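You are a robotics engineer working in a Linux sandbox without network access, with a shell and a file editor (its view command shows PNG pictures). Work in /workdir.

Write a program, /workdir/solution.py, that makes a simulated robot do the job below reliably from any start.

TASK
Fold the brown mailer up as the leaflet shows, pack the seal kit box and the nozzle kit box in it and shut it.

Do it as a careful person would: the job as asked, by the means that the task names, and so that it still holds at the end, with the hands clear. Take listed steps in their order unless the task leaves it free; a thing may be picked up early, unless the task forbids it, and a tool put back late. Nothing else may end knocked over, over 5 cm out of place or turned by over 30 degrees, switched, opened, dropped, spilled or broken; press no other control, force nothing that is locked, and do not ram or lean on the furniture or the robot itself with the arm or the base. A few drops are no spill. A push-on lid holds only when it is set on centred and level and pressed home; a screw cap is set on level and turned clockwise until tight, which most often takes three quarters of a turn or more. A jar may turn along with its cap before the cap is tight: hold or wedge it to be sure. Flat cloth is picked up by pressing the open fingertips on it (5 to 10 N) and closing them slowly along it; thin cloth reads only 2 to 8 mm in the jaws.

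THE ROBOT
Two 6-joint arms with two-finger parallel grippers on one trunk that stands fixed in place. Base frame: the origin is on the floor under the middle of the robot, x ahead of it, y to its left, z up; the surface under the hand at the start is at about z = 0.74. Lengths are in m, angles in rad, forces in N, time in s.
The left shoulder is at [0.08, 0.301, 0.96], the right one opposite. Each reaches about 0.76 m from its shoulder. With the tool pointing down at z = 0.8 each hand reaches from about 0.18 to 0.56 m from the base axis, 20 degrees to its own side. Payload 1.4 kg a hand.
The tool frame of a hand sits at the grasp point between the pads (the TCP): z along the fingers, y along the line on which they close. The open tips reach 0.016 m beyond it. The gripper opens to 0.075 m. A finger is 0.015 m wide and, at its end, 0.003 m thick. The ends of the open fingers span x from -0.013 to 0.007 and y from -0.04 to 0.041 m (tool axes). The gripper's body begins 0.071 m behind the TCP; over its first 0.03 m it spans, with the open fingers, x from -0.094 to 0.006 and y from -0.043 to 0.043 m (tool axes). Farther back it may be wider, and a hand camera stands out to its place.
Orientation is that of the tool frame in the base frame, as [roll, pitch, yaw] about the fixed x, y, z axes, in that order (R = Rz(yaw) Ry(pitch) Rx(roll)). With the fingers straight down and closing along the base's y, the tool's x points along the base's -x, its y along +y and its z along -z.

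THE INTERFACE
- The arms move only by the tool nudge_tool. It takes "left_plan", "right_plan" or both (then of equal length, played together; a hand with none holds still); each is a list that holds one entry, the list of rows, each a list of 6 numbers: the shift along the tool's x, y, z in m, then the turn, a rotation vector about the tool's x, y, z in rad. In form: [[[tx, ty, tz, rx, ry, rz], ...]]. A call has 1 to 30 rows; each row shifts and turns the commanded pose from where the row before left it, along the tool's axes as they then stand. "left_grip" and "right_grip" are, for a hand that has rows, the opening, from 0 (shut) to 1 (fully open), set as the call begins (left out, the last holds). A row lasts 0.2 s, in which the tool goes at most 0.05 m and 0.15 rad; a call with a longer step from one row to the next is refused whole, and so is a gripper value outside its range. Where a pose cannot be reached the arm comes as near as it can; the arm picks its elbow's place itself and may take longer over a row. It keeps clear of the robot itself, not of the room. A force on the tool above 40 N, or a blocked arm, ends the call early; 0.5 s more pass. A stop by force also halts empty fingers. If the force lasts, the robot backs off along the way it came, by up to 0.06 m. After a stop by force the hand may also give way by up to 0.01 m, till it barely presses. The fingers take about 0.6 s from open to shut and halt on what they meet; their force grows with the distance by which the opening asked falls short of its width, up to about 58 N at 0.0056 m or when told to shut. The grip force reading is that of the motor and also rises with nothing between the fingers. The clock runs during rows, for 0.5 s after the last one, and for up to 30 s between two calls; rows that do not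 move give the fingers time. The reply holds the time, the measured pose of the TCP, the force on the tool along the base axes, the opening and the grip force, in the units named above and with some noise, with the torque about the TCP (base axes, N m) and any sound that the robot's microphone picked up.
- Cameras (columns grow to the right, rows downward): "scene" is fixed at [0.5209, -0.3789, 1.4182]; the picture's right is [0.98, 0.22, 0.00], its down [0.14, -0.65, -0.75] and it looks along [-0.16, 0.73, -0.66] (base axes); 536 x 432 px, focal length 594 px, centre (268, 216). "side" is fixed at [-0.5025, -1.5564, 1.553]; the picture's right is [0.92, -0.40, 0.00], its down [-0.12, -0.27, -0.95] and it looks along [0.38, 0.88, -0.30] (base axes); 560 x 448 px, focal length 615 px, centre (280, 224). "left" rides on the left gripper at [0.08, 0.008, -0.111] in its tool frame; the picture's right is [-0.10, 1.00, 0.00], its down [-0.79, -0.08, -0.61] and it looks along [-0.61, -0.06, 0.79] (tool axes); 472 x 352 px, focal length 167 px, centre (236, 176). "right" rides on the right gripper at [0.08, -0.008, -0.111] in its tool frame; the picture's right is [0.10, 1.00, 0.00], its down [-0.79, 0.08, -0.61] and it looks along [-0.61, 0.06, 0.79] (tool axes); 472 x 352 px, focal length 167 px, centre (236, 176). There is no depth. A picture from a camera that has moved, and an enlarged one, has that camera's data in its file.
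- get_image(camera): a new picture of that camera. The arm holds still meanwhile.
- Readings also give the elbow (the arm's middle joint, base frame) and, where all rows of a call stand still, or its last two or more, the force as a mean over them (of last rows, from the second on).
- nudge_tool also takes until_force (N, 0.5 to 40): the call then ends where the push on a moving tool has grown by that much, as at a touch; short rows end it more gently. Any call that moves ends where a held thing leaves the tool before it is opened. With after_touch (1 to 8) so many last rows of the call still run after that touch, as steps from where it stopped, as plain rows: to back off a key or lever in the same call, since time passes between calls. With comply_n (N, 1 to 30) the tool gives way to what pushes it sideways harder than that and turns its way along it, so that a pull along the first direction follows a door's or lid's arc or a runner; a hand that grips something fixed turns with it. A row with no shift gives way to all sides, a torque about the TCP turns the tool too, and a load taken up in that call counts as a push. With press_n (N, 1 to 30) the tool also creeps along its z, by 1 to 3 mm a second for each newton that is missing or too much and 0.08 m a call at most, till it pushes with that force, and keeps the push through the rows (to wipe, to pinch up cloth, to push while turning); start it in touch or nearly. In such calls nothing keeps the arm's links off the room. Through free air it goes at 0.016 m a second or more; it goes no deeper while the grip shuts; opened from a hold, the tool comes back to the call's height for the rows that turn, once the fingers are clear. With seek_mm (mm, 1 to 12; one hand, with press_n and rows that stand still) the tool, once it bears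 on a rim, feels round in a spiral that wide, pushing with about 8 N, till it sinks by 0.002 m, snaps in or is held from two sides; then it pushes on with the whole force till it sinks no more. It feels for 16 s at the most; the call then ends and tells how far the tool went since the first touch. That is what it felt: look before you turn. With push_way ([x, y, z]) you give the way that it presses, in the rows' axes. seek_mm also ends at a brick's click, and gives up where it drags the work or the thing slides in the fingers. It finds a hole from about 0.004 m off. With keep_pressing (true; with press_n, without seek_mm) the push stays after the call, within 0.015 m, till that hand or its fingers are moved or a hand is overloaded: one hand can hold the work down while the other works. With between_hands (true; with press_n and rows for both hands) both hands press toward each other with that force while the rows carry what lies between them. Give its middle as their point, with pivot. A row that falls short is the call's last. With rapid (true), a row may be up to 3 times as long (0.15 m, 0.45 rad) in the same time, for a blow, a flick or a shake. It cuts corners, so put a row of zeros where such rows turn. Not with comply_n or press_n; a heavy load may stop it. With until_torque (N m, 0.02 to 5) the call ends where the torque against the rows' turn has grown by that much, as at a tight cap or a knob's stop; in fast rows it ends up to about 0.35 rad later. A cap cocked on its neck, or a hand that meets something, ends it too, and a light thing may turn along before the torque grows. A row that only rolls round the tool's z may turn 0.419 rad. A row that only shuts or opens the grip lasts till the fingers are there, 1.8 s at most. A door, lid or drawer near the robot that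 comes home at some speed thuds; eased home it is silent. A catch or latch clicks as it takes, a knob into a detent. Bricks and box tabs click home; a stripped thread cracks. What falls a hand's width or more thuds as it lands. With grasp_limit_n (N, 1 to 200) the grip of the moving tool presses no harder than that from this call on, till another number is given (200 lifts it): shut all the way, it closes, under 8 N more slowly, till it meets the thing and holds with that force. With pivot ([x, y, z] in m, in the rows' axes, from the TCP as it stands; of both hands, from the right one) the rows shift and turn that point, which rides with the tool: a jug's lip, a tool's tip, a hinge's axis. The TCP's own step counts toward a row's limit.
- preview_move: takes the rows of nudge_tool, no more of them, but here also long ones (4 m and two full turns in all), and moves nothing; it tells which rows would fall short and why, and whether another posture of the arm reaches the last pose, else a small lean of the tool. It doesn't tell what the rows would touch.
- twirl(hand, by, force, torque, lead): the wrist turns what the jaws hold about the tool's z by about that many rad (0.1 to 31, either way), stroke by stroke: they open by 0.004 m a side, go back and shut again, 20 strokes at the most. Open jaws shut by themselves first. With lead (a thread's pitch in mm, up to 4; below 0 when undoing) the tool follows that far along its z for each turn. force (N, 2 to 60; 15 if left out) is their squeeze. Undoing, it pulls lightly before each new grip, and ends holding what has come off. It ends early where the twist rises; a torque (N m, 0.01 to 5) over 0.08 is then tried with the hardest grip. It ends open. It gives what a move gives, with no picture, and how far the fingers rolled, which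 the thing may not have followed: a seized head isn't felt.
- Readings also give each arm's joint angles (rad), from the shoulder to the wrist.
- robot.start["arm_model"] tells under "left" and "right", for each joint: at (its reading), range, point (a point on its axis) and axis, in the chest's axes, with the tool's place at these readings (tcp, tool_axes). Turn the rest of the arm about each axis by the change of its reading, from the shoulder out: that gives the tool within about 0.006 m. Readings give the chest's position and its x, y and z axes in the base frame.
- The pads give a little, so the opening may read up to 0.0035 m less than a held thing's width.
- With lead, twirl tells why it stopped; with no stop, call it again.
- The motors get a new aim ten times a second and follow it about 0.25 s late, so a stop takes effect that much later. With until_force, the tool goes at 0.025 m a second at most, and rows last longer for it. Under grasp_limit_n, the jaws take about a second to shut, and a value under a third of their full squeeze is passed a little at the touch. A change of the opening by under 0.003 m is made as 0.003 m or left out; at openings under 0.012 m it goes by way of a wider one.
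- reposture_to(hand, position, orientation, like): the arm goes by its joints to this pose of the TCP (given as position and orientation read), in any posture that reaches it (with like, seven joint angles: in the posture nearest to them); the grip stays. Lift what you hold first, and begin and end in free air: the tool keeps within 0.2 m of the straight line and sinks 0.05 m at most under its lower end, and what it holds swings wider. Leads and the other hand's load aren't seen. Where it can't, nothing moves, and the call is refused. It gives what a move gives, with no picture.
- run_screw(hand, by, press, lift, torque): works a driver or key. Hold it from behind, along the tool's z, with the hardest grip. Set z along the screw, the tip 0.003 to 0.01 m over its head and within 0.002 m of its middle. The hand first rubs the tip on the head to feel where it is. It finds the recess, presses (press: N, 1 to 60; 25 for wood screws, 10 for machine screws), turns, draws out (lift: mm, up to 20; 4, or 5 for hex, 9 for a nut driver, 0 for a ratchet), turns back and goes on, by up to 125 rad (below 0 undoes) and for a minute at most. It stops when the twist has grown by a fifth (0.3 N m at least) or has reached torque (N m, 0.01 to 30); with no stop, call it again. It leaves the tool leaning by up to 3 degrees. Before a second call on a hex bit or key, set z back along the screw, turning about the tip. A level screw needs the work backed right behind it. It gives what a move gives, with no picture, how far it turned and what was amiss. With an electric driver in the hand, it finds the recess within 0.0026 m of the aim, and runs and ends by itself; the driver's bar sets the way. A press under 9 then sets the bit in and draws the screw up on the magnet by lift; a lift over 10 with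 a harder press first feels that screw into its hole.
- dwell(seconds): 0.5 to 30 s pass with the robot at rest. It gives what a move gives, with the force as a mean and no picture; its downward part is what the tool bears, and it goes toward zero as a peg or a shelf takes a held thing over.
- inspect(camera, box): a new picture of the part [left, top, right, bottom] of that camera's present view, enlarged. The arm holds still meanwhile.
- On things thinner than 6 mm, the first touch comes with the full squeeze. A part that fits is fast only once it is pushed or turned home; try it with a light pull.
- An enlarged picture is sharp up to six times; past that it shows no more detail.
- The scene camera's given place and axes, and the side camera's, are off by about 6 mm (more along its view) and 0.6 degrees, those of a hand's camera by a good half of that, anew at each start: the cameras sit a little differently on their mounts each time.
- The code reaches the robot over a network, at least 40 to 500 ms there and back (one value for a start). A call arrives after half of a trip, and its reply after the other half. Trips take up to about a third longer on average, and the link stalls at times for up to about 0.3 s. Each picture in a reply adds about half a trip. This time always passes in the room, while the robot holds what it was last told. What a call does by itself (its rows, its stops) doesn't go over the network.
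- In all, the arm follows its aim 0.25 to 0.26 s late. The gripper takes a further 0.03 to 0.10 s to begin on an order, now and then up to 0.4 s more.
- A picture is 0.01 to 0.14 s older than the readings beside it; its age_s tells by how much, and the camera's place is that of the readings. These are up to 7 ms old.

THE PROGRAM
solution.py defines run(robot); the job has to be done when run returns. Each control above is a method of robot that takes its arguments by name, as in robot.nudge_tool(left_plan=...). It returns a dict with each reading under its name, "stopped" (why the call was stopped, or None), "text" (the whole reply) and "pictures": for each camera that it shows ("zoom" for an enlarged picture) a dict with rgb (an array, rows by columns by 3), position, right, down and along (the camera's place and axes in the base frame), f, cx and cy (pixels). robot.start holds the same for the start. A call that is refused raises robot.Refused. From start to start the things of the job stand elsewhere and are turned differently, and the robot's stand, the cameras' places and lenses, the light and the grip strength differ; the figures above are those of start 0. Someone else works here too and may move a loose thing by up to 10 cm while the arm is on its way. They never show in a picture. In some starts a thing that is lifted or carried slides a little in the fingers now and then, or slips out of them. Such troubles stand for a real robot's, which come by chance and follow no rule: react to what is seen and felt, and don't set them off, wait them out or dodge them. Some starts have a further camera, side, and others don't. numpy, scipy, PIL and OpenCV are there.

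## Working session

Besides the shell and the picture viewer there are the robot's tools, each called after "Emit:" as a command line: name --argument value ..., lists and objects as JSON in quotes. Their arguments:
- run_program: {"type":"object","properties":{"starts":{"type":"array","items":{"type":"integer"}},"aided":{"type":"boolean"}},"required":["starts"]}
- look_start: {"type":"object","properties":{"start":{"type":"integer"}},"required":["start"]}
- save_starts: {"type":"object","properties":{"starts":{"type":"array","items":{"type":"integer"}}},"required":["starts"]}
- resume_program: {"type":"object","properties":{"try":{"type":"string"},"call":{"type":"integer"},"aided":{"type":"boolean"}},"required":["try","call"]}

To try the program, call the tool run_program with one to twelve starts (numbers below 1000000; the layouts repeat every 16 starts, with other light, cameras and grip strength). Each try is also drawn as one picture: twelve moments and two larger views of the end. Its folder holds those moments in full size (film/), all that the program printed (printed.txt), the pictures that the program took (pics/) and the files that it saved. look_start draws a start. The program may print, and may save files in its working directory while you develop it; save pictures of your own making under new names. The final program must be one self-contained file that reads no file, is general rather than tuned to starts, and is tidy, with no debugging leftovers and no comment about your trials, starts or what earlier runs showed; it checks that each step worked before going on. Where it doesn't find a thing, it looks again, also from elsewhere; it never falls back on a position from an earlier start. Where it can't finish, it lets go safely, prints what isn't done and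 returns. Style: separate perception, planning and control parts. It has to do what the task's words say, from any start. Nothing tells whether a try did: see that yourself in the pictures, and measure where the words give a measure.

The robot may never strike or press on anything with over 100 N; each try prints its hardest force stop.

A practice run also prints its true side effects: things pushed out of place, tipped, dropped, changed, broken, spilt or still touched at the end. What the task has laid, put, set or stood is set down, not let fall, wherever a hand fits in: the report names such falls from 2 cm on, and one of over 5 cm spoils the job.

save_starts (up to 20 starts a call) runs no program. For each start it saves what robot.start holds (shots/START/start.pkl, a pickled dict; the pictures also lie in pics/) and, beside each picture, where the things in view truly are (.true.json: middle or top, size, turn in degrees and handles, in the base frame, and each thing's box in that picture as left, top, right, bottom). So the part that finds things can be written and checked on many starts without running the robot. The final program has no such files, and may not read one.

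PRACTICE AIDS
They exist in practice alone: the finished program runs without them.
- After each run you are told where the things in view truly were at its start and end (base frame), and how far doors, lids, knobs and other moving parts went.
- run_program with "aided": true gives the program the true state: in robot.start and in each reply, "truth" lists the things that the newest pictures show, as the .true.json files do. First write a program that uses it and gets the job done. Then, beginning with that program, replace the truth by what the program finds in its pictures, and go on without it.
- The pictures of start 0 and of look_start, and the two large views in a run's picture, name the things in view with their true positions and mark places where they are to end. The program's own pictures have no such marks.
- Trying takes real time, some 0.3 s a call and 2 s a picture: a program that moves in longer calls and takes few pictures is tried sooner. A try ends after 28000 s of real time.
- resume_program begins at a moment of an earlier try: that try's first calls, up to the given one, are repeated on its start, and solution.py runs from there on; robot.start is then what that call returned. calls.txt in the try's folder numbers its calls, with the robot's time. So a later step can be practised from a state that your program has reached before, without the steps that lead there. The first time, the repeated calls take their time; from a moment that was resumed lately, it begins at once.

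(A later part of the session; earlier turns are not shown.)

```bash
cd /workdir && wc -l p/*.py dev/*.py && cat p/a_base.py p/b_arm.py p/c_mailer.py
```

```text
   175 p/a_base.py
   128 p/b_arm.py
    89 p/c_mailer.py
    59 p/d_calib.py
   309 p/e_see.py
   320 p/f_plan.py
   365 p/g_strokes.py
   175 p/h_control.py
   338 p/j_job.py
    22 dev/d1.py
    12 dev/dbg.py
     7 dev/e1.py
    23 dev/e10.py
    10 dev/e11.py
    12 dev/e12.py
    24 dev/e13.py
     9 dev/e14.py
     5 dev/e15.py
     5 dev/e16.py
    16 dev/e17.py
     3 dev/e2.py
     8 dev/e3.py
     9 dev/e4.py
     4 dev/e5.py
    16 dev/e6.py
     6 dev/e7.py
    13 dev/e8.py
    13 dev/e9.py
     3 dev/f1.py
   115 dev/harness.py
  2293 total
"""Fold the brown mailer, pack the two kit boxes in it and shut it.

Parts: geometry (arms, mailer), perception, planning, control, and the job itself.
Lengths are in mm and angles in degrees, except for joint angles (rad) and at the robot's interface.
A pose is a 4x4 matrix. A hand's pose has the tool's axes and sits midway between the fingertips.
"""
import itertools
import re
from dataclasses import dataclass, field, replace
from functools import cached_property, lru_cache, partial

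import cv2
import numpy as np
from scipy import ndimage
from scipy.optimize import least_squares
from scipy.spatial import ConvexHull, cKDTree
from scipy.spatial.transform import Rotation

HANDS = ("left", "right")
OTHER = {"left": "right", "right": "left"}
X, Y, Z = np.eye(3)
TABLE_Z = 740.0


class Trouble(Exception):
    """A step of the job cannot be done or did not work."""


# ======================================================================================
# Geometry: poses and solids. These functions take stacks of poses as well as single ones.
# ======================================================================================

def vec(*values):
    return np.array(values, float)


def unit(v):
    return v / np.linalg.norm(v, axis=-1, keepdims=True)


def sin(degrees):
    return np.sin(np.radians(degrees))


def cos(degrees):
    return np.cos(np.radians(degrees))


def wrap(degrees, period=360):
    return (degrees + period / 2) % period - period / 2


def heading(degrees):
    return np.stack([cos(degrees), sin(degrees), np.zeros_like(degrees)], -1)


SKEW = np.cross(np.eye(3)[:, None], np.eye(3)).transpose(0, 2, 1).reshape(3, 9)


def rotation(axis, rad):
    """The pose of a turn about a unit axis through the origin."""
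    k = (axis @ SKEW).reshape(np.shape(axis)[:-1] + (3, 3))
    rad = np.asarray(rad, float)[..., None, None]
    return pose(axes=np.eye(3) + np.sin(rad) * k + (1 - np.cos(rad)) * (k @ k))


def turn(axis, degrees):
    return rotation(axis, np.radians(degrees))


def from_rotvec(v):
    return pose(axes=cv2.Rodrigues(np.asarray(v, float))[0])


def to_rotvec(p):
    return Rotation.from_matrix(p[..., :3, :3]).as_rotvec()


def pose(point=(0, 0, 0), axes=np.eye(3)):
    result = np.zeros(np.broadcast_shapes(np.shape(point)[:-1], axes.shape[:-2]) + (4, 4))
    result[..., :3, :3], result[..., :3, 3], result[..., 3, 3] = axes[..., :3, :3], point, 1
    return result


def place_of(p):
    return p[..., :3, 3]


def inverse(p):
    return pose(axes=p.swapaxes(-1, -2)) @ pose(-place_of(p))


def apply(p, points):
    points = np.asarray(points)
    return points @ p[..., :3, :3].swapaxes(-1, -2) + (place_of(p) if points.ndim == 1 else p[..., None, :3, 3])


def on_table(x, y, yaw):
    return pose(np.stack([x, y, np.full(np.shape(x), TABLE_Z)], -1), turn(Z, yaw))


def yaw_of(p):
    return np.degrees(np.arctan2(p[..., 1, 0], p[..., 0, 0]))


def blend(a, b, t):
    return pose(place_of(a + t * (b - a)), a @ from_rotvec(t * to_rotvec(inverse(a) @ b)))


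def apart(a, b):
    """Distance and angle between two poses."""
    cosine = ((a * b)[..., :3, :3].sum((-1, -2)) - 1) / 2
    return np.linalg.norm(place_of(a - b), axis=-1), np.degrees(np.arccos(np.clip(cosine, -1, 1)))


def grid(*ranges):
    """Every combination of the given values, one array for each range."""
    return [values.ravel() for values in np.meshgrid(*(np.asarray(r, float) for r in ranges), indexing="ij")]


def along_edges(corners, step, closed=True):
    """Points on a polygon's edges, at most `step` apart."""
    corners = np.asarray(corners, float)
    ends = np.roll(corners, -1, 0) if closed else corners[1:]
    return np.vstack([np.linspace(a, b, int(np.linalg.norm(b - a) / step) + 1, endpoint=False)
                      for a, b in zip(corners, ends)])


def block(low, high):
    return np.array(list(itertools.product(*zip(low, high))), float)


def rod(start, end, radius):
    start, end = vec(*start), vec(*end)
    way = unit(end - start)
    ring = apply(turn(way, np.arange(22.5, 360, 45)), unit(np.cross(way, X if abs(way[0]) < .8 else Y))) * radius * 1.05
    return np.vstack([start + ring, end + ring])


class Solid:
    """A union of convex pieces, with points on its edges and a table of distances around it."""

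    def __init__(self, pieces, step, cell, reach):
        self.hulls, self.cell, self.reach = [ConvexHull(corners) for corners in pieces], cell, reach
        points = []
        for corners, hull in zip(pieces, self.hulls):
            points.append(corners[hull.vertices])
            for face, (simplex, neighbours) in enumerate(zip(hull.simplices, hull.neighbors)):
                for k, other in enumerate(neighbours):
                    if other > face and hull.equations[face, :3] @ hull.equations[other, :3] < .999:
                        points.append(along_edges(corners[np.delete(simplex, k)], step, False)[1:])
        self.points = np.unique(np.vstack(points).round(1), axis=0)
        self.low = self.points.min(0) - reach - cell

    @cached_property
    def table(self):
        x, y, z = np.ix_(*(np.arange(a, b + self.reach + 2 * self.cell, self.cell, dtype=np.float32)
                           for a, b in zip(self.low, self.points.max(0))))
        table = np.float32(self.reach)
        for hull in self.hulls:
            piece = np.float32(-np.inf)
            for a, b, c, d in np.unique(hull.equations.round(4), axis=0).astype(np.float32):
                piece = np.maximum(piece, a * x + b * y + (c * z + d))
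            table = np.minimum(table, piece)
        return table

    def distance(self, places, points):
        """Least signed distance of the points from the solid at each of its places, `reach` at the most."""
        if not len(points):
            return np.full(places.shape[:-2], float(self.reach))
        to_cells = (pose(self.cell / 2 - self.low) @ inverse(places))[..., :3, :].astype(np.float32) / self.cell
        cells = (to_cells @ np.c_[points, np.ones(len(points))].T.astype(np.float32)).astype(np.int32)
        return self.table.ravel()[np.ravel_multi_index(tuple(np.moveaxis(cells, -2, 0)), self.table.shape, "clip")].min(-1)


# ======================================================================================
# Geometry: the arms
# ======================================================================================

SHOULDER = {"left": vec(60, 300, 960), "right": vec(60, -300, 960)}
MIRROR = {"left": -1, "right": 1}
UPPER_ARM, FOREARM, WRIST_DROP = 264.0, vec(245, 0, 60), 74.0
TCP_TO_TIP = 16.0
TIP_TO_WRIST = vec(-44, 0, -166.3 - TCP_TO_TIP)
TOOL_DOWN = turn(Y, 180)
JOINT_LOW = vec(-2.583, -1.535, .035, -1.535, .035, -2.059)
JOINT_HIGH = vec(3.019, 2.059, 3.054, 1.535, 3.106, 2.059)
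JOINT_STIFFNESS = vec(80, 80, 80, 10, 10, 10) * 1000      # N mm / rad
FULL_OPENING = 75.0
TIP_HALF_WIDTH, TIP_THICKNESS = 6.0, 2.3


def links(hand, q, stretch=(0, 0)):
    """Poses of the upper arm, the forearm, the wrist and the hand at joint angles q."""
    s, q = MIRROR[hand], np.moveaxis(q, -1, 0)
    upper = pose(SHOULDER[hand]) @ rotation(Z, s * q[0]) @ pose(20 * X) @ rotation(Y, q[1])
    fore = upper @ pose((UPPER_ARM + stretch[0]) * Z) @ rotation(Y, q[2] - np.pi / 2)
    wrist = fore @ pose(FOREARM + stretch[1] * X) @ rotation(Y, q[3] - np.pi / 2) @ pose(-WRIST_DROP * Z)
    tool = wrist @ rotation(X, -s * (q[4] - np.pi / 2)) @ rotation(Z, -s * q[5]) @ TOOL_DOWN @ pose(-TIP_TO_WRIST)
    return upper, fore, wrist, tool


def forward(hand, q):
    return links(hand, q)[3]


def solve(hand, target):
    """Joint angles for a hand pose."""
    s = MIRROR[hand]
    w = np.moveaxis(apply(target, TIP_TO_WRIST) - SHOULDER[hand], -1, 0)
    swing = np.arctan2(w[1], w[0])
    m = np.moveaxis(rotation(Z, -swing) @ target @ TOOL_DOWN, (-2, -1), (0, 1))
    lean, pitch, roll = -np.arcsin(np.clip(m[1, 2], -1, 1)), np.arctan2(m[0, 2], m[2, 2]), np.arctan2(m[1, 0], m[1, 1])
    out, up = np.hypot(w[0], w[1]) - 20 + WRIST_DROP * np.sin(pitch), w[2] + WRIST_DROP * np.cos(pitch)
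    fore = np.linalg.norm(FOREARM)
    bend = np.arccos(np.clip((out ** 2 + up ** 2 - UPPER_ARM ** 2 - fore ** 2) / (2 * UPPER_ARM * fore), -1, 1))
    q1 = np.arctan2(out, up) - np.arctan2(fore * np.sin(bend), UPPER_ARM + fore * np.cos(bend))
    q2 = bend + np.arctan2(FOREARM[2], FOREARM[0])
    return np.stack([s * swing, q1, q2, pitch + np.pi - q1 - q2, np.pi / 2 - s * lean, -s * roll], -1)


def joint_margin(q):
    """How far the joints are from their limits and the elbow from straight (rad; below 0: out of reach)."""
    return np.minimum(np.minimum(q - JOINT_LOW, JOINT_HIGH - q).min(-1), (q[..., 2] - .45) / 2)


def joint_axes(hand, q):
    """Directions of the six joint axes, a point on each, and the hand's pose."""
    s = MIRROR[hand]
    upper, fore, wrist, tool = links(hand, q)
    side = upper[:3, 1]
    axes = np.array([s * Z, side, side, side, -s * wrist[:3, 0], s * tool[:3, 2]])
    points = np.array([SHOULDER[hand], place_of(upper), place_of(fore), apply(fore, FOREARM), place_of(wrist), place_of(wrist)])
    return axes, points, tool


def give(hand, q, force, at, moment):
    """How far the soft joints yield when this point of the hand exerts this force, and the hand this moment."""
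    axes, points, tool = joint_axes(hand, q)
    return (np.cross(axes, apply(tool, at) - points) @ force + axes @ moment) / JOINT_STIFFNESS


def gravity_torque(hand, q):
    """The joints' load in N m."""
    axes, o, tool = joint_axes(hand, q)
    masses = [(1.2, (o[1] + o[2]) / 2, 2), (1.0, (o[2] + o[3]) / 2, 3), (.45, (o[3] + o[4]) / 2, 4),
              (.4, o[4], 5), (.7, apply(tool, (-40, 0, -106)), 6)]
    torque = np.zeros(6)
    for mass, centre, carried_by in masses:
        lever = (centre - o[:carried_by]) / 1000
        torque[:carried_by] += 9.81 * mass * (lever[:, 0] * axes[:carried_by, 1] - lever[:, 1] * axes[:carried_by, 0])
    return torque


def finger_pieces():
    """A finger, its pad in the plane y = 0 and its back toward +y."""
    def slab(outline):
        thickness = np.interp([-z for _, z in outline], [0, 31, 82], [TIP_THICKNESS, 7.5, 21])
        return np.array([(x, y, z) for (x, z), t in zip(outline, thickness) for y in (0, t)])
    return [slab([(6.3, 0), (-6, 0), (-31, -31), (6.3, -31)]),
            slab([(6.3, -31), (-31, -31), (-63, -63), (-63, -87), (6.3, -87)]),
            slab([(-63, -63), (-94, -73), (-94, -87), (-63, -87)])]


def palm_pieces(hand):
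    y = -8 * MIRROR[hand]
    return [block((-94, -43, -117), (6, 43, -87)), rod((-44, 0, -116), (-44, 0, -211), 29),
            block((-94, -10, -146), (-73, 10, -116)), block((72, y - 14, -150), (102, y + 14, -120)),
            block((-15, y - 5, -146), (80, y + 5, -130))]


FINGER = Solid(finger_pieces(), 20, 1, 48)
PALM = {hand: Solid(palm_pieces(hand), 25, 2.5, 60) for hand in HANDS}
WRIST = Solid([rod((8, 0, 0), (70, 0, 0), 29), block((20, -30, 0), (50, 30, 74)), rod((0, -35, 74), (0, 35, 74), 32)], 25, 4, 76)
FORE = Solid([rod((0, -40, 0), (0, 40, 0), 40), rod((30, 0, 58), (245, 0, 60), 30)], 25, 4, 76)
TRUNK_FRONT, TRUNK_TOP = 152.0, 853.0


def finger_parts(tool, opening):
    """Solids with their places."""
    shift = pose(np.multiply.outer(opening / 2, Y))
    return [(FINGER, tool @ shift), (FINGER, tool @ np.diag([1., -1, 1, 1]) @ shift)]


def arm_parts(hand, q, opening):
    """Two fingers, the palm, the wrist and the forearm."""
    _, fore, wrist, tool = links(hand, q)
    return finger_parts(tool, opening) + [(PALM[hand], tool), (WRIST, wrist), (FORE, fore)]


def parts_points(parts):
    return np.concatenate([apply(places, solid.points) for solid, places in parts], -2)


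def arm_points(parts):
    """Points on the hand, and points on the wrist and forearm."""
    return parts_points(parts[:3]).reshape(-1, 3), parts_points(parts[3:]).reshape(-1, 3)


def parts_distance(parts, points):
    return np.min([solid.distance(places, points) for solid, places in parts], 0)




# ======================================================================================
# Geometry: the mailer
# Its frame lies on the table under the middle of the floor panel: x to the right, y toward the lid.
# ======================================================================================

BOARD = 3.0
HALF_DEPTH, WALL_HEIGHT = 51.5, 63.1
EAR_X, OUTER_X, TOP_X, INNER_X, INNER_END = 85.0, 88.0, 151.3, 158.0, 218.4
LID_Y, WING_X, TUCK_Y, TUCK_END = 114.6, 76.5, 214.0, 271.0
SIDES = {"left": -1, "right": 1}


@dataclass
class Panel:
    """One stiff panel: its outline on the flat blank and the crease that joins it to its parent."""
    outline: np.ndarray
    parent: str = None
    hinge: tuple = (0, 0)
    outward: tuple = (0, 1)

    def __post_init__(self):
        self.outline = np.array(self.outline, float)
        if cv2.contourArea(self.outline.astype(np.float32), True) < 0:
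            self.outline = self.outline[::-1]
        self.out, self.pivot = vec(*self.outward, 0), vec(*self.hinge, BOARD / 2)
        self.axis = np.cross(self.out, Z)
        lattice = np.stack(grid(*[np.arange(-120, 120, 6)] * 2), 1) @ turn(Z, 17)[:2, :2] + self.outline.mean(0)
        inside = [p for p in lattice if cv2.pointPolygonTest(self.outline.astype(np.float32), p, True) > 2]
        flat = np.vstack([along_edges(self.outline, 4), np.reshape(inside, (-1, 2))])
        self.points = np.c_[flat, np.full(len(flat), BOARD / 2)]

    def covers(self, points):
        """Whether these points of the flat blank lie within the panel's hull."""
        sides = ConvexHull(self.outline).equations
        return (points @ sides[:, :2].T + sides[:, 2] < 0).all(-1)

    def fold(self, angle):
        return pose(self.pivot) @ turn(self.axis, angle) @ pose(-self.pivot)


def symmetric(half):
    return half + [(-x, y) for x, y in reversed(half)]


def make_panels():
    notch = [(11, -LID_Y), (9.5, -109.1), (5.5, -105.1), (.1, -103.6)]
    panels = {
        "floor": Panel(symmetric([(OUTER_X, -HALF_DEPTH), (OUTER_X, HALF_DEPTH)])),
        "front": Panel(symmetric([(85.3, -HALF_DEPTH), (85.3, -LID_Y)] + notch), "floor", (0, -HALF_DEPTH), (0, -1)),
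        "back": Panel(symmetric([(85.3, HALF_DEPTH), (85.3, LID_Y), (77.5, LID_Y)]), "floor", (0, HALF_DEPTH)),
        "lid": Panel(symmetric([(77.5, LID_Y), (77.5, 117.6), (77.5, 208), (77.5, 214.5), (72.3, 214.5)]), "back", (0, LID_Y)),
        "tuck": Panel(symmetric([(72.3, 214.5), (72.3, 250), (70.6, 257.5), (66, 264.5), (58.8, 269.3),
                                 (51.5, TUCK_END)]), "lid", (0, TUCK_Y))}
    ear = vec((85.3, 54.7), (131.8, 54.7), (131.8, 96.5), (107, 111), (85.3, 112.3))
    wing = vec((77.5, 117.6), (84, 118.1), (92.5, 120.7), (103.7, 127.7), (113, 136), (121.8, 146.5),
               (130.6, 159.5), (130.6, 188.5), (77.5, 208))
    outer = vec((OUTER_X, -53), (TOP_X, -53), (TOP_X, -48.6), (TOP_X, 48.6), (TOP_X, 53), (OUTER_X, 53))
    top = vec((TOP_X, -48.6), (INNER_X, -48.3), (INNER_X, 48.3), (TOP_X, 48.6))
    inner = vec((INNER_X, -48.3), (INNER_END, -45.6), (INNER_END, -10.5), (221.2, -8), (221.2, 8),
                (INNER_END, 10.5), (INNER_END, 45.6), (INNER_X, 48.3))
    for side, s in SIDES.items():
        for name, outline, parent, hinge_x in [
                ("front ear", ear * (1, -1), "front", EAR_X), ("back ear", ear, "back", EAR_X),
                ("wing", wing, "lid", WING_X), ("outer", outer, "floor", OUTER_X),
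                ("top", top, side + " outer", TOP_X), ("inner", inner, side + " top", INNER_X)]:
            panels[f"{side} {name}"] = Panel(outline * (s, 1), parent, (s * hinge_x, 0), (s, 0))
    return panels


PANELS = make_panels()


def panel_poses(angles):
    """Where each panel of the flat blank has gone at these crease angles, in the mailer's frame."""
    poses = {"floor": np.eye(4)}
    for name, panel in PANELS.items():
        if panel.parent:
            angle = angles.get(name, 0)
            poses[name] = poses[panel.parent] @ panel.fold(angle) if angle else poses[panel.parent]
    return poses


def card_points(angles, names=PANELS):
    poses = panel_poses(angles)
    return np.vstack([np.zeros((0, 3))] + [apply(poses[name], PANELS[name].points) for name in names])
```

```bash
cd /workdir && cat p/d_calib.py p/e_see.py
```

```text
# ======================================================================================
# Perception: where the hands truly are
# ======================================================================================

class ArmModel:
    """Maps an arm's readings to the true pose of its hand and camera, and true poses to commands.

    Parameters: joint offsets (6), shift (3) and tilt (2) of the shoulder, link lengths (2), sag per load (4),
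    play in the wrist (2), shift (3) and turn (3) of the camera on its mount.
    """
    USUAL = np.r_[[0] * 10, -.012, -1.7, -2, .0005, 0, .004, .003, .002, .001, [0] * 6]
    SPREAD = np.r_[[.05] * 6, [12] * 3, [.015] * 2, 2, 2, .001, .001, .003, .004, .0015, .0015, [4] * 3, [.006] * 3]

    def __init__(self, hand, mount):
        self.hand, self.mount, self.values = hand, mount, self.USUAL.copy()
        self.sightings = []

    def tool(self, q, values=None, load=None):
        v = self.values if values is None else values
        load = gravity_torque(self.hand, q) if load is None else load
        q = q + v[:6]
        q[..., 1:5] += v[13:17] * (load[..., 1:5] - (7, 5, 0, 0))
        q[..., 3:5] += v[17:19] * np.tanh(load[..., 3:5] / .03)
        base = pose(SHOULDER[self.hand] + v[6:9]) @ rotation(X, v[9]) @ rotation(Y, v[10]) @ pose(-SHOULDER[self.hand])
        return base @ links(self.hand, q, v[11:13])[3]

    def camera(self, q, values=None, load=None):
        v = self.values if values is None else values
        return self.tool(q, v, load) @ pose(v[19:22]) @ self.mount @ from_rotvec(v[22:25])

    def command(self, target):
        """The joint readings at which the hand is truly at this pose."""
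        aim = target
        for _ in range(4):
            q = solve(self.hand, aim)
            aim = forward(self.hand, q) @ inverse(self.tool(q)) @ target
        return solve(self.hand, aim)

    def fit(self):
        """Fits the parameters to the sightings: pairs of joint readings and the camera's true pose."""
        q, cameras = map(np.array, zip(*self.sightings))
        load = np.array([gravity_torque(self.hand, joints) for joints in q])

        def misses(steps):
            change = self.mount @ inverse(cameras) @ self.camera(q, self.USUAL + steps * self.SPREAD, load) @ inverse(self.mount)
            return np.r_[np.c_[place_of(change), 200 * to_rotvec(change)].ravel() / .7, steps]

        result = least_squares(misses, (self.values - self.USUAL) / self.SPREAD, loss="soft_l1", f_scale=3)
        self.values = self.USUAL + result.x * self.SPREAD
        return np.linalg.norm(.7 * result.fun[:6 * len(q)].reshape(-1, 6), axis=1)


def frame_error(models):
    """The shift and turn on the table that bring the fitted shoulders back to their known places."""
    left, right = (SHOULDER[hand] + models[hand].values[6:9] * (1, 1, 0) for hand in HANDS)
    middle = (SHOULDER["left"] + SHOULDER["right"]) / 2
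    return pose(middle) @ rotation(Z, np.arctan2(*(left - right)[:2])) @ pose(-(left + right) / 2)


# ======================================================================================
# Perception: pictures
# ======================================================================================

class View:
    """A picture with the true pose of its camera and what its colours show."""
    CARD, TABLE = .37, -.31         # log(red / blue) in white light

    def __init__(self, picture, camera, spread=(0, 0)):
        self.camera, self.f, self.centre = camera, picture["f"], vec(picture["cx"], picture["cy"]) - .5
        self.spread = np.repeat(vec(*spread), 3)        # how far the camera's pose may be off, in mm and degrees
        red, green, blue = np.log(cv2.GaussianBlur(picture["rgb"].astype(np.float32), (0, 0), .7) + 8).transpose(2, 0, 1)
        casts, some = np.arange(-.1, .24, .01), (red - blue)[::4, ::4]
        votes = [sum(np.sqrt((np.abs(some - cast - tone) < .03).sum()) for tone in (self.CARD, self.TABLE)) for cast in casts]
        self.warmth, self.light = red - blue - np.float32(casts[np.argmax(votes)]), (red + green + blue) / 3
        self.tint = green - (red + blue) / 2
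        self.card = (self.warmth > .19) & (self.warmth < .85) & (np.abs(self.tint - .07) < .13)
        self.table = (np.abs(self.warmth - self.TABLE) < .13) & (np.abs(self.tint - .02) < .09)
        self.white = (np.abs(self.warmth) < .18) & (self.light > np.median(self.light[self.table | self.card]) + .2)
        self.evidence = self.card.astype(np.float32) - self.table

    def pixels(self, points, camera=None):
        local = apply(inverse(self.camera if camera is None else camera), points)
        return self.centre + self.f * local[..., :2] / np.maximum(local[..., 2:], 1)

    @staticmethod
    def sample(image, pixels, outside=np.nan):
        return cv2.remap(image.astype(np.float32, copy=False), np.atleast_3d(pixels).astype(np.float32), None,
                         cv2.INTER_LINEAR, borderValue=outside)

    def from_above(self, image, cells, height=0.0):
        """The image laid out on a map of the plane at this height above the table."""
        points = np.concatenate([cells, np.full(cells.shape[:2] + (1,), TABLE_Z + height)], -1)
        return self.sample(image, self.pixels(points), 0)

    def covered(self, image, solids, camera):
        """The image summed over the outline of convex solids, given by their corners, in mm^2."""
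        mask = np.zeros(image.shape, np.uint8)
        for corners in np.rint(np.clip(self.pixels(solids, camera), -2e3, 2e3) * 16).astype(np.int32):
            cv2.fillConvexPoly(mask, cv2.convexHull(corners), 1, shift=4)
        return cv2.mean(image, mask)[0] * cv2.countNonZero(mask) * (apply(inverse(camera), solids[0].mean(0))[2] / self.f) ** 2


def map_cells(cell, low=(-200, -900), high=(1100, 900)):
    """The middles of the cells of a map of the table's plane."""
    return np.stack(np.meshgrid(*(np.arange(a + cell / 2, b, cell) for a, b in zip(low, high)), indexing="ij"), -1)


def match_outline(evidence, cells, outline_at, yaws):
    """The pose at which an outline holds the most evidence and has the least round it, and its score (1 at best)."""
    found = []
    for yaw in yaws:
        inside = (outline_at(yaw) > 0).astype(np.float32)
        pattern = 1.6 * inside - .6 * cv2.dilate(inside, np.ones((9, 9)))
        scores = cv2.matchTemplate(evidence, pattern, cv2.TM_CCORR) / np.abs(pattern).sum()
        found.append((scores.max(), *cells[tuple(np.add(np.unravel_index(scores.argmax(), scores.shape), len(pattern) // 2))], yaw))
    score, *place = max(found)
    return on_table(*vec(*place)), score


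def draw_map(outlines, cell, yaw, reach):
    """Outlines as a map round their origin; each cell holds the number of its outline, counted from 1."""
    cells = np.zeros((2 * round(reach / cell) + 1,) * 2, np.uint8)
    for number, outline in enumerate(outlines, 1):
        corners = (outline @ turn(Z, yaw)[:2, :2].T)[:, ::-1] / cell + len(cells) // 2
        cv2.fillPoly(cells, [np.rint(corners * 16).astype(np.int32)], number, shift=4)
    return cells


def nudged(camera, change):
    return camera @ pose(change[:3], from_rotvec(np.radians(change[3:])))


# ======================================================================================
# Perception: the mailer
# ======================================================================================

def blank_map(cell, yaw=0.0):
    return draw_map([panel.outline for panel in PANELS.values()], cell, yaw, 300)


def find_blank(views):
    """The pose of the flat blank that best explains these pictures, and how well they bear it out."""
    cells = map_cells(5)
    evidence = np.array([view.from_above(view.evidence, cells) for view in views])
    return match_outline(evidence.sum(0) / np.maximum(np.abs(evidence).sum(0), 1), cells, partial(blank_map, 5), range(-180, 180, 3))


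class Rims:
    """Points along the outlines of the flat blank's panels, with the way out of the panel at each."""

    def __init__(self, step):
        rows = []
        for number, panel in enumerate(PANELS.values()):
            for a, b in zip(panel.outline, np.roll(panel.outline, -1, 0)):
                count = int(np.linalg.norm(b - a) / step)
                rows += [(number, *(a + (b - a) * (k + .5) / count), BOARD / 2, *unit(b - a)[::-1] * (1, -1), 0) for k in range(count)]
        rows = np.array(rows)
        self.owner, self.points, self.outward = rows[:, 0].astype(int), rows[:, 1:4], rows[:, 4:]

    def placed(self, poses, which=slice(None), lift=0.0):
        mine = poses[self.owner[which]]
        return np.einsum("nij,nj->ni", mine[:, :3, :3], self.points[which] + np.multiply.outer(lift, Z)) + place_of(mine)

    def contours(self, poses, eye):
        """Those seen from here against something else: their numbers, the face that the contour lies on (as a lift),
        the way across the contour, and whether there is card behind it."""
        points, axes = self.placed(poses), poses[self.owner, :3, :3]
        outward, normal = np.einsum("nij,nj->ni", axes, self.outward), axes[..., 2]
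        across = unit(np.cross(np.cross(normal, outward), points - eye))
        across *= np.where((across * outward).sum(1) < 0, -1, 1)[:, None]
        lift = np.sign((across * normal).sum(1)) * BOARD / 2
        before, behind = np.split(gap_to_card(poses, eye, np.vstack([points - outward, points + lift[:, None] * normal + 2.5 * across])), 2)
        which = np.flatnonzero((before > -4) & (behind > 8))
        return which, lift[which], across[which], np.isfinite(behind[which])


BLANK, RIMS = blank_map(1), Rims(5)
OUTLINES = np.array([np.c_[np.pad(panel.outline, ((0, 12 - len(panel.outline)), (0, 0)), "edge"), np.full(12, BOARD / 2)]
                     for panel in PANELS.values()])


def gap_to_card(poses, eye, points):
    """How far beyond each point the line of sight first meets the card (below 0: in front of it)."""
    back = inverse(poses).astype(np.float32)
    start, way = apply(back, eye.astype(np.float32))[:, None], unit(points - eye).astype(np.float32) @ back[:, :3, :3].swapaxes(1, 2)
    length = (BOARD / 2 - start[..., 2]) / (way[..., 2] + np.float32(1e-7))
    cells = (np.clip(start[..., k] + length * way[..., k] + len(BLANK) / 2, 0, len(BLANK) - 1).astype(np.int32) for k in (0, 1))
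    hit = BLANK[tuple(cells)] == np.arange(1, len(poses) + 1)[:, None]
    return np.where(hit, length, np.inf).min(0) - np.linalg.norm(points - eye, axis=1)


CREASES = list(PANELS)[1:]


class CardFit:
    """Fits the mailer to pictures. The values are x, y, yaw, the crease angles, and six for the error of each camera."""
    SHAPE = 3 + len(CREASES)

    def __init__(self, views, mailer, angles, place_spread=(0, 0), angle_spreads=None):
        self.views = views
        self.expected = np.r_[place_of(mailer)[:2], yaw_of(mailer), [angles.get(name, 0) for name in CREASES], np.zeros(6 * len(views))]
        self.spreads = np.r_[np.repeat(place_spread, (2, 1)), [(angle_spreads or {}).get(name, 0) for name in CREASES],
                             np.ravel([view.spread for view in views])]
        self.values = self.expected.copy()

    @property
    def mailer(self):
        return on_table(*self.values[:3])

    @property
    def angles(self):
        return dict(zip(CREASES, self.values[3:]))

    @staticmethod
    def poses(values):
        return on_table(*values[:3]) @ np.array(list(panel_poses(dict(zip(CREASES, values[3:]))).values()))

    def cameras(self, values):
        return [nudged(view.camera, change) for view, change in zip(self.views, values[self.SHAPE:].reshape(-1, 6))]

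    def overlap(self, values):
        """The area of the mailer's outline that shows as card, less that which shows as table (mm^2 a picture)."""
        solids = apply(self.poses(values), OUTLINES)
        return np.mean([view.covered(view.evidence, solids, camera) for view, camera in zip(self.views, self.cameras(values))])

    def scan(self, index, candidates, score):
        trials = np.tile(self.values, (len(candidates), 1))
        trials[:, index] = candidates
        self.values = max(trials, key=score)

    def edges(self, view, camera, poses, reach):
        """Looks across each contour for its edge in the picture, up to `reach` pixels to either side."""
        which, lift, across, on_card = RIMS.contours(poses, place_of(camera))
        points = RIMS.placed(poses, which, lift)
        pixels = view.pixels(points, camera)
        normals = view.pixels(points + across, camera) - pixels
        scale, normals = np.linalg.norm(normals, axis=1), unit(normals)
        offsets = np.arange(-reach - 2.5, reach + 2.6, .5)
        lines = pixels[:, None] + offsets[:, None] * normals[:, None]
        warmth, light, card = (view.sample(image, lines) for image in (view.warmth, view.light, view.card))
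        step = np.nan_to_num(np.where(on_card[:, None], 2 * np.abs(light[:, :-4] - light[:, 4:]), warmth[:, :-4] - warmth[:, 4:]))
        proper = (card[:, :-10] > .5) & np.where(on_card[:, None], card[:, 10:] > .5, card[:, 10:] < .5)
        strength = np.where(proper, step[:, 3:-3], 0)
        best = (np.minimum(strength, .3) + .3 * strength) * np.exp(-.5 * (offsets[5:-5] / reach) ** 2)
        near = best.argmax(1)[:, None] + np.arange(1, 6)
        weights = np.maximum(np.take_along_axis(step, near, 1), 1e-4) ** 2
        shift = (weights * offsets[near + 2]).sum(1) / weights.sum(1)
        found = np.take_along_axis(strength, near[:, :1] - 1, 1)[:, 0] > .13
        return Edges(which, lift, normals, pixels + shift[:, None] * normals, scale, on_card, found, np.abs(view.sample(view.evidence, pixels[:, None] - 3 * normals[:, None], 0))[:, 0] > .5)

    def misses(self, values, all_edges):
        poses = self.poses(values)
        return np.concatenate([((view.pixels(RIMS.placed(poses, edges.which, edges.lift), camera) - edges.pixels) * edges.normals).sum(1)
                               for view, camera, edges in zip(self.views, self.cameras(values), all_edges)])

    def refine(self, reaches):
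        """Draws the contours onto the edges, looking less far for them each time."""
        free = np.flatnonzero(self.spreads)
        for reach in reaches:
            poses = self.poses(self.values)
            all_edges = [self.edges(view, camera, poses, reach) for view, camera in zip(self.views, self.cameras(self.values))]
            scale, on_card, found, shown = (np.concatenate([getattr(edges, name) for edges in all_edges]) for name in ("scale", "on_card", "found", "shown"))
            misses = self.misses(self.values, all_edges)
            slopes = np.array([self.misses(self.values + .02 * step, all_edges) - misses for step in np.eye(len(self.values))[free]]).T / .02
            change, noise = np.zeros(len(free)), np.hypot(.5, np.where(on_card, 1.5, .4) * scale)
            for _ in range(5):
                weights = found / (noise ** 2 + (misses + slopes @ change) ** 2 / max(1, reach / 5) ** 2) / 4
                information = (slopes.T * weights) @ slopes + np.diag(self.spreads[free] ** -2)
                change = -np.linalg.solve(information, (slopes.T * weights) @ misses + (self.values - self.expected)[free] / self.spreads[free] ** 2)
            self.values[free] += change
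        self.doubts = np.zeros_like(self.values)
        self.doubts[free] = np.sqrt(np.diag(np.linalg.inv(information)))
        met = found & (np.abs(misses + slopes @ change) < 3 * noise)
        self.count, self.agreement = (met & ~on_card).sum(), (met & ~on_card).sum() / max(((shown | met) & ~on_card).sum(), 1)
        self.all_edges, self.met = all_edges, met
        return self


@dataclass
class Edges:
    which: np.ndarray
    lift: np.ndarray
    normals: np.ndarray
    pixels: np.ndarray
    scale: np.ndarray
    on_card: np.ndarray
    found: np.ndarray
    shown: np.ndarray


def locate_camera(view, blank):
    """Corrects the pose of a view's camera by the flat blank. Tells whether the picture allowed that."""
    fit = CardFit([view], blank, {})
    for span in (2, .6):
        for index in range(fit.SHAPE + 3, fit.SHAPE + 6):
            fit.scan(index, fit.values[index] + fit.spreads[index] * np.linspace(-span, span, 13), fit.overlap)
    fit.refine((16, 12, 8, 6, 4, 3, 3))
    locate_camera.fit = fit
    if fit.count < 90 or fit.agreement < .75:
        return False
    view.camera = fit.cameras(fit.values)[0]
    return True


# ======================================================================================
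# Perception: the kit boxes and whatever else is on the table
# ======================================================================================

@dataclass
class Kit:
    """A box to be packed. Its frame lies in the middle of its bottom, x along its length."""
    name: str
    size: tuple
    colour: callable        # tells which pixels of a view have the box's colour
    place: np.ndarray = None

    @property
    def corners(self):
        length, width, height = self.size
        return block((-length / 2, -width / 2, 0), (length / 2, width / 2, height))

    @cached_property
    def solid(self):
        return Solid([self.corners], 8, 2, 30)

    def evidence(self, view):
        own = self.colour(view)
        label = view.white & (cv2.dilate(own.astype(np.uint8), np.ones((3, 3)), iterations=1 + int(view.f / 40)) > 0)
        solid = cv2.morphologyEx((own | label).astype(np.uint8), cv2.MORPH_CLOSE, np.ones((3, 3))) > 0
        return np.where(solid, 1, -np.abs(view.evidence) - .1).astype(np.float32)


def kit_boxes():
    return [Kit("seal kit box", (85, 48, 20), lambda view: (view.warmth < -.5) & (view.light > 3)),
            Kit("nozzle kit box", (95, 42, 20), lambda view: view.tint < -.14)]


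def find_kit(kit, views):
    """The pose of a kit box that lies flat somewhere, and how well the pictures bear it out."""
    cells, outline = map_cells(2.5), cv2.convexHull(kit.corners[:, :2].astype(np.float32))[:, 0]
    evidence = np.array([view.from_above(kit.evidence(view), cells, kit.size[2]) for view in views])
    evidence = evidence.sum(0) / np.maximum(np.abs(evidence).sum(0), 1)
    return match_outline(evidence, cells, partial(draw_map, [outline], 2.5, reach=70), range(0, 180, 10))


def fit_kit(kit, views, place):
    """The pose nearby at which the box's outline best covers its colours, and the share of it that does."""
    images = [kit.evidence(view) for view in views]

    def overlap(place, images=images):
        return sum(view.covered(image, apply(place, kit.corners)[None], view.camera) for view, image in zip(views, images))

    for step in (8, 4, 2, 1, .5):
        moves = [np.eye(4)] + [move for k in (-2, -1, 1, 2) for move in (pose(k * step * X), pose(k * step * Y), turn(Z, k * step))]
        for _ in range(4):
            place = max((place @ move for move in moves), key=overlap)
    return place, overlap(place) / max(overlap(place, [np.abs(image) for image in images]), .5 * overlap(place, [image * 0 + 1 for image in images]), 1)


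def bare_table(views, blank, cell):
    """A map of the places where the pictures show the bare table, or where the flat blank lies."""
    cells = map_cells(cell / 4)
    bare = sum(view.from_above(view.table, cells) for view in views) > (.8 if len(views) < 5 else 1.8)
    on_blank = (cells - place_of(blank)[:2]) @ blank[:2, :2] + len(BLANK) // 2
    bare |= View.sample(cv2.dilate(BLANK, np.ones((13, 13))), on_blank[..., ::-1], 0) > 0
    return cv2.resize(bare.astype(np.float32), None, fx=.25, fy=.25, interpolation=cv2.INTER_AREA) > .75
```

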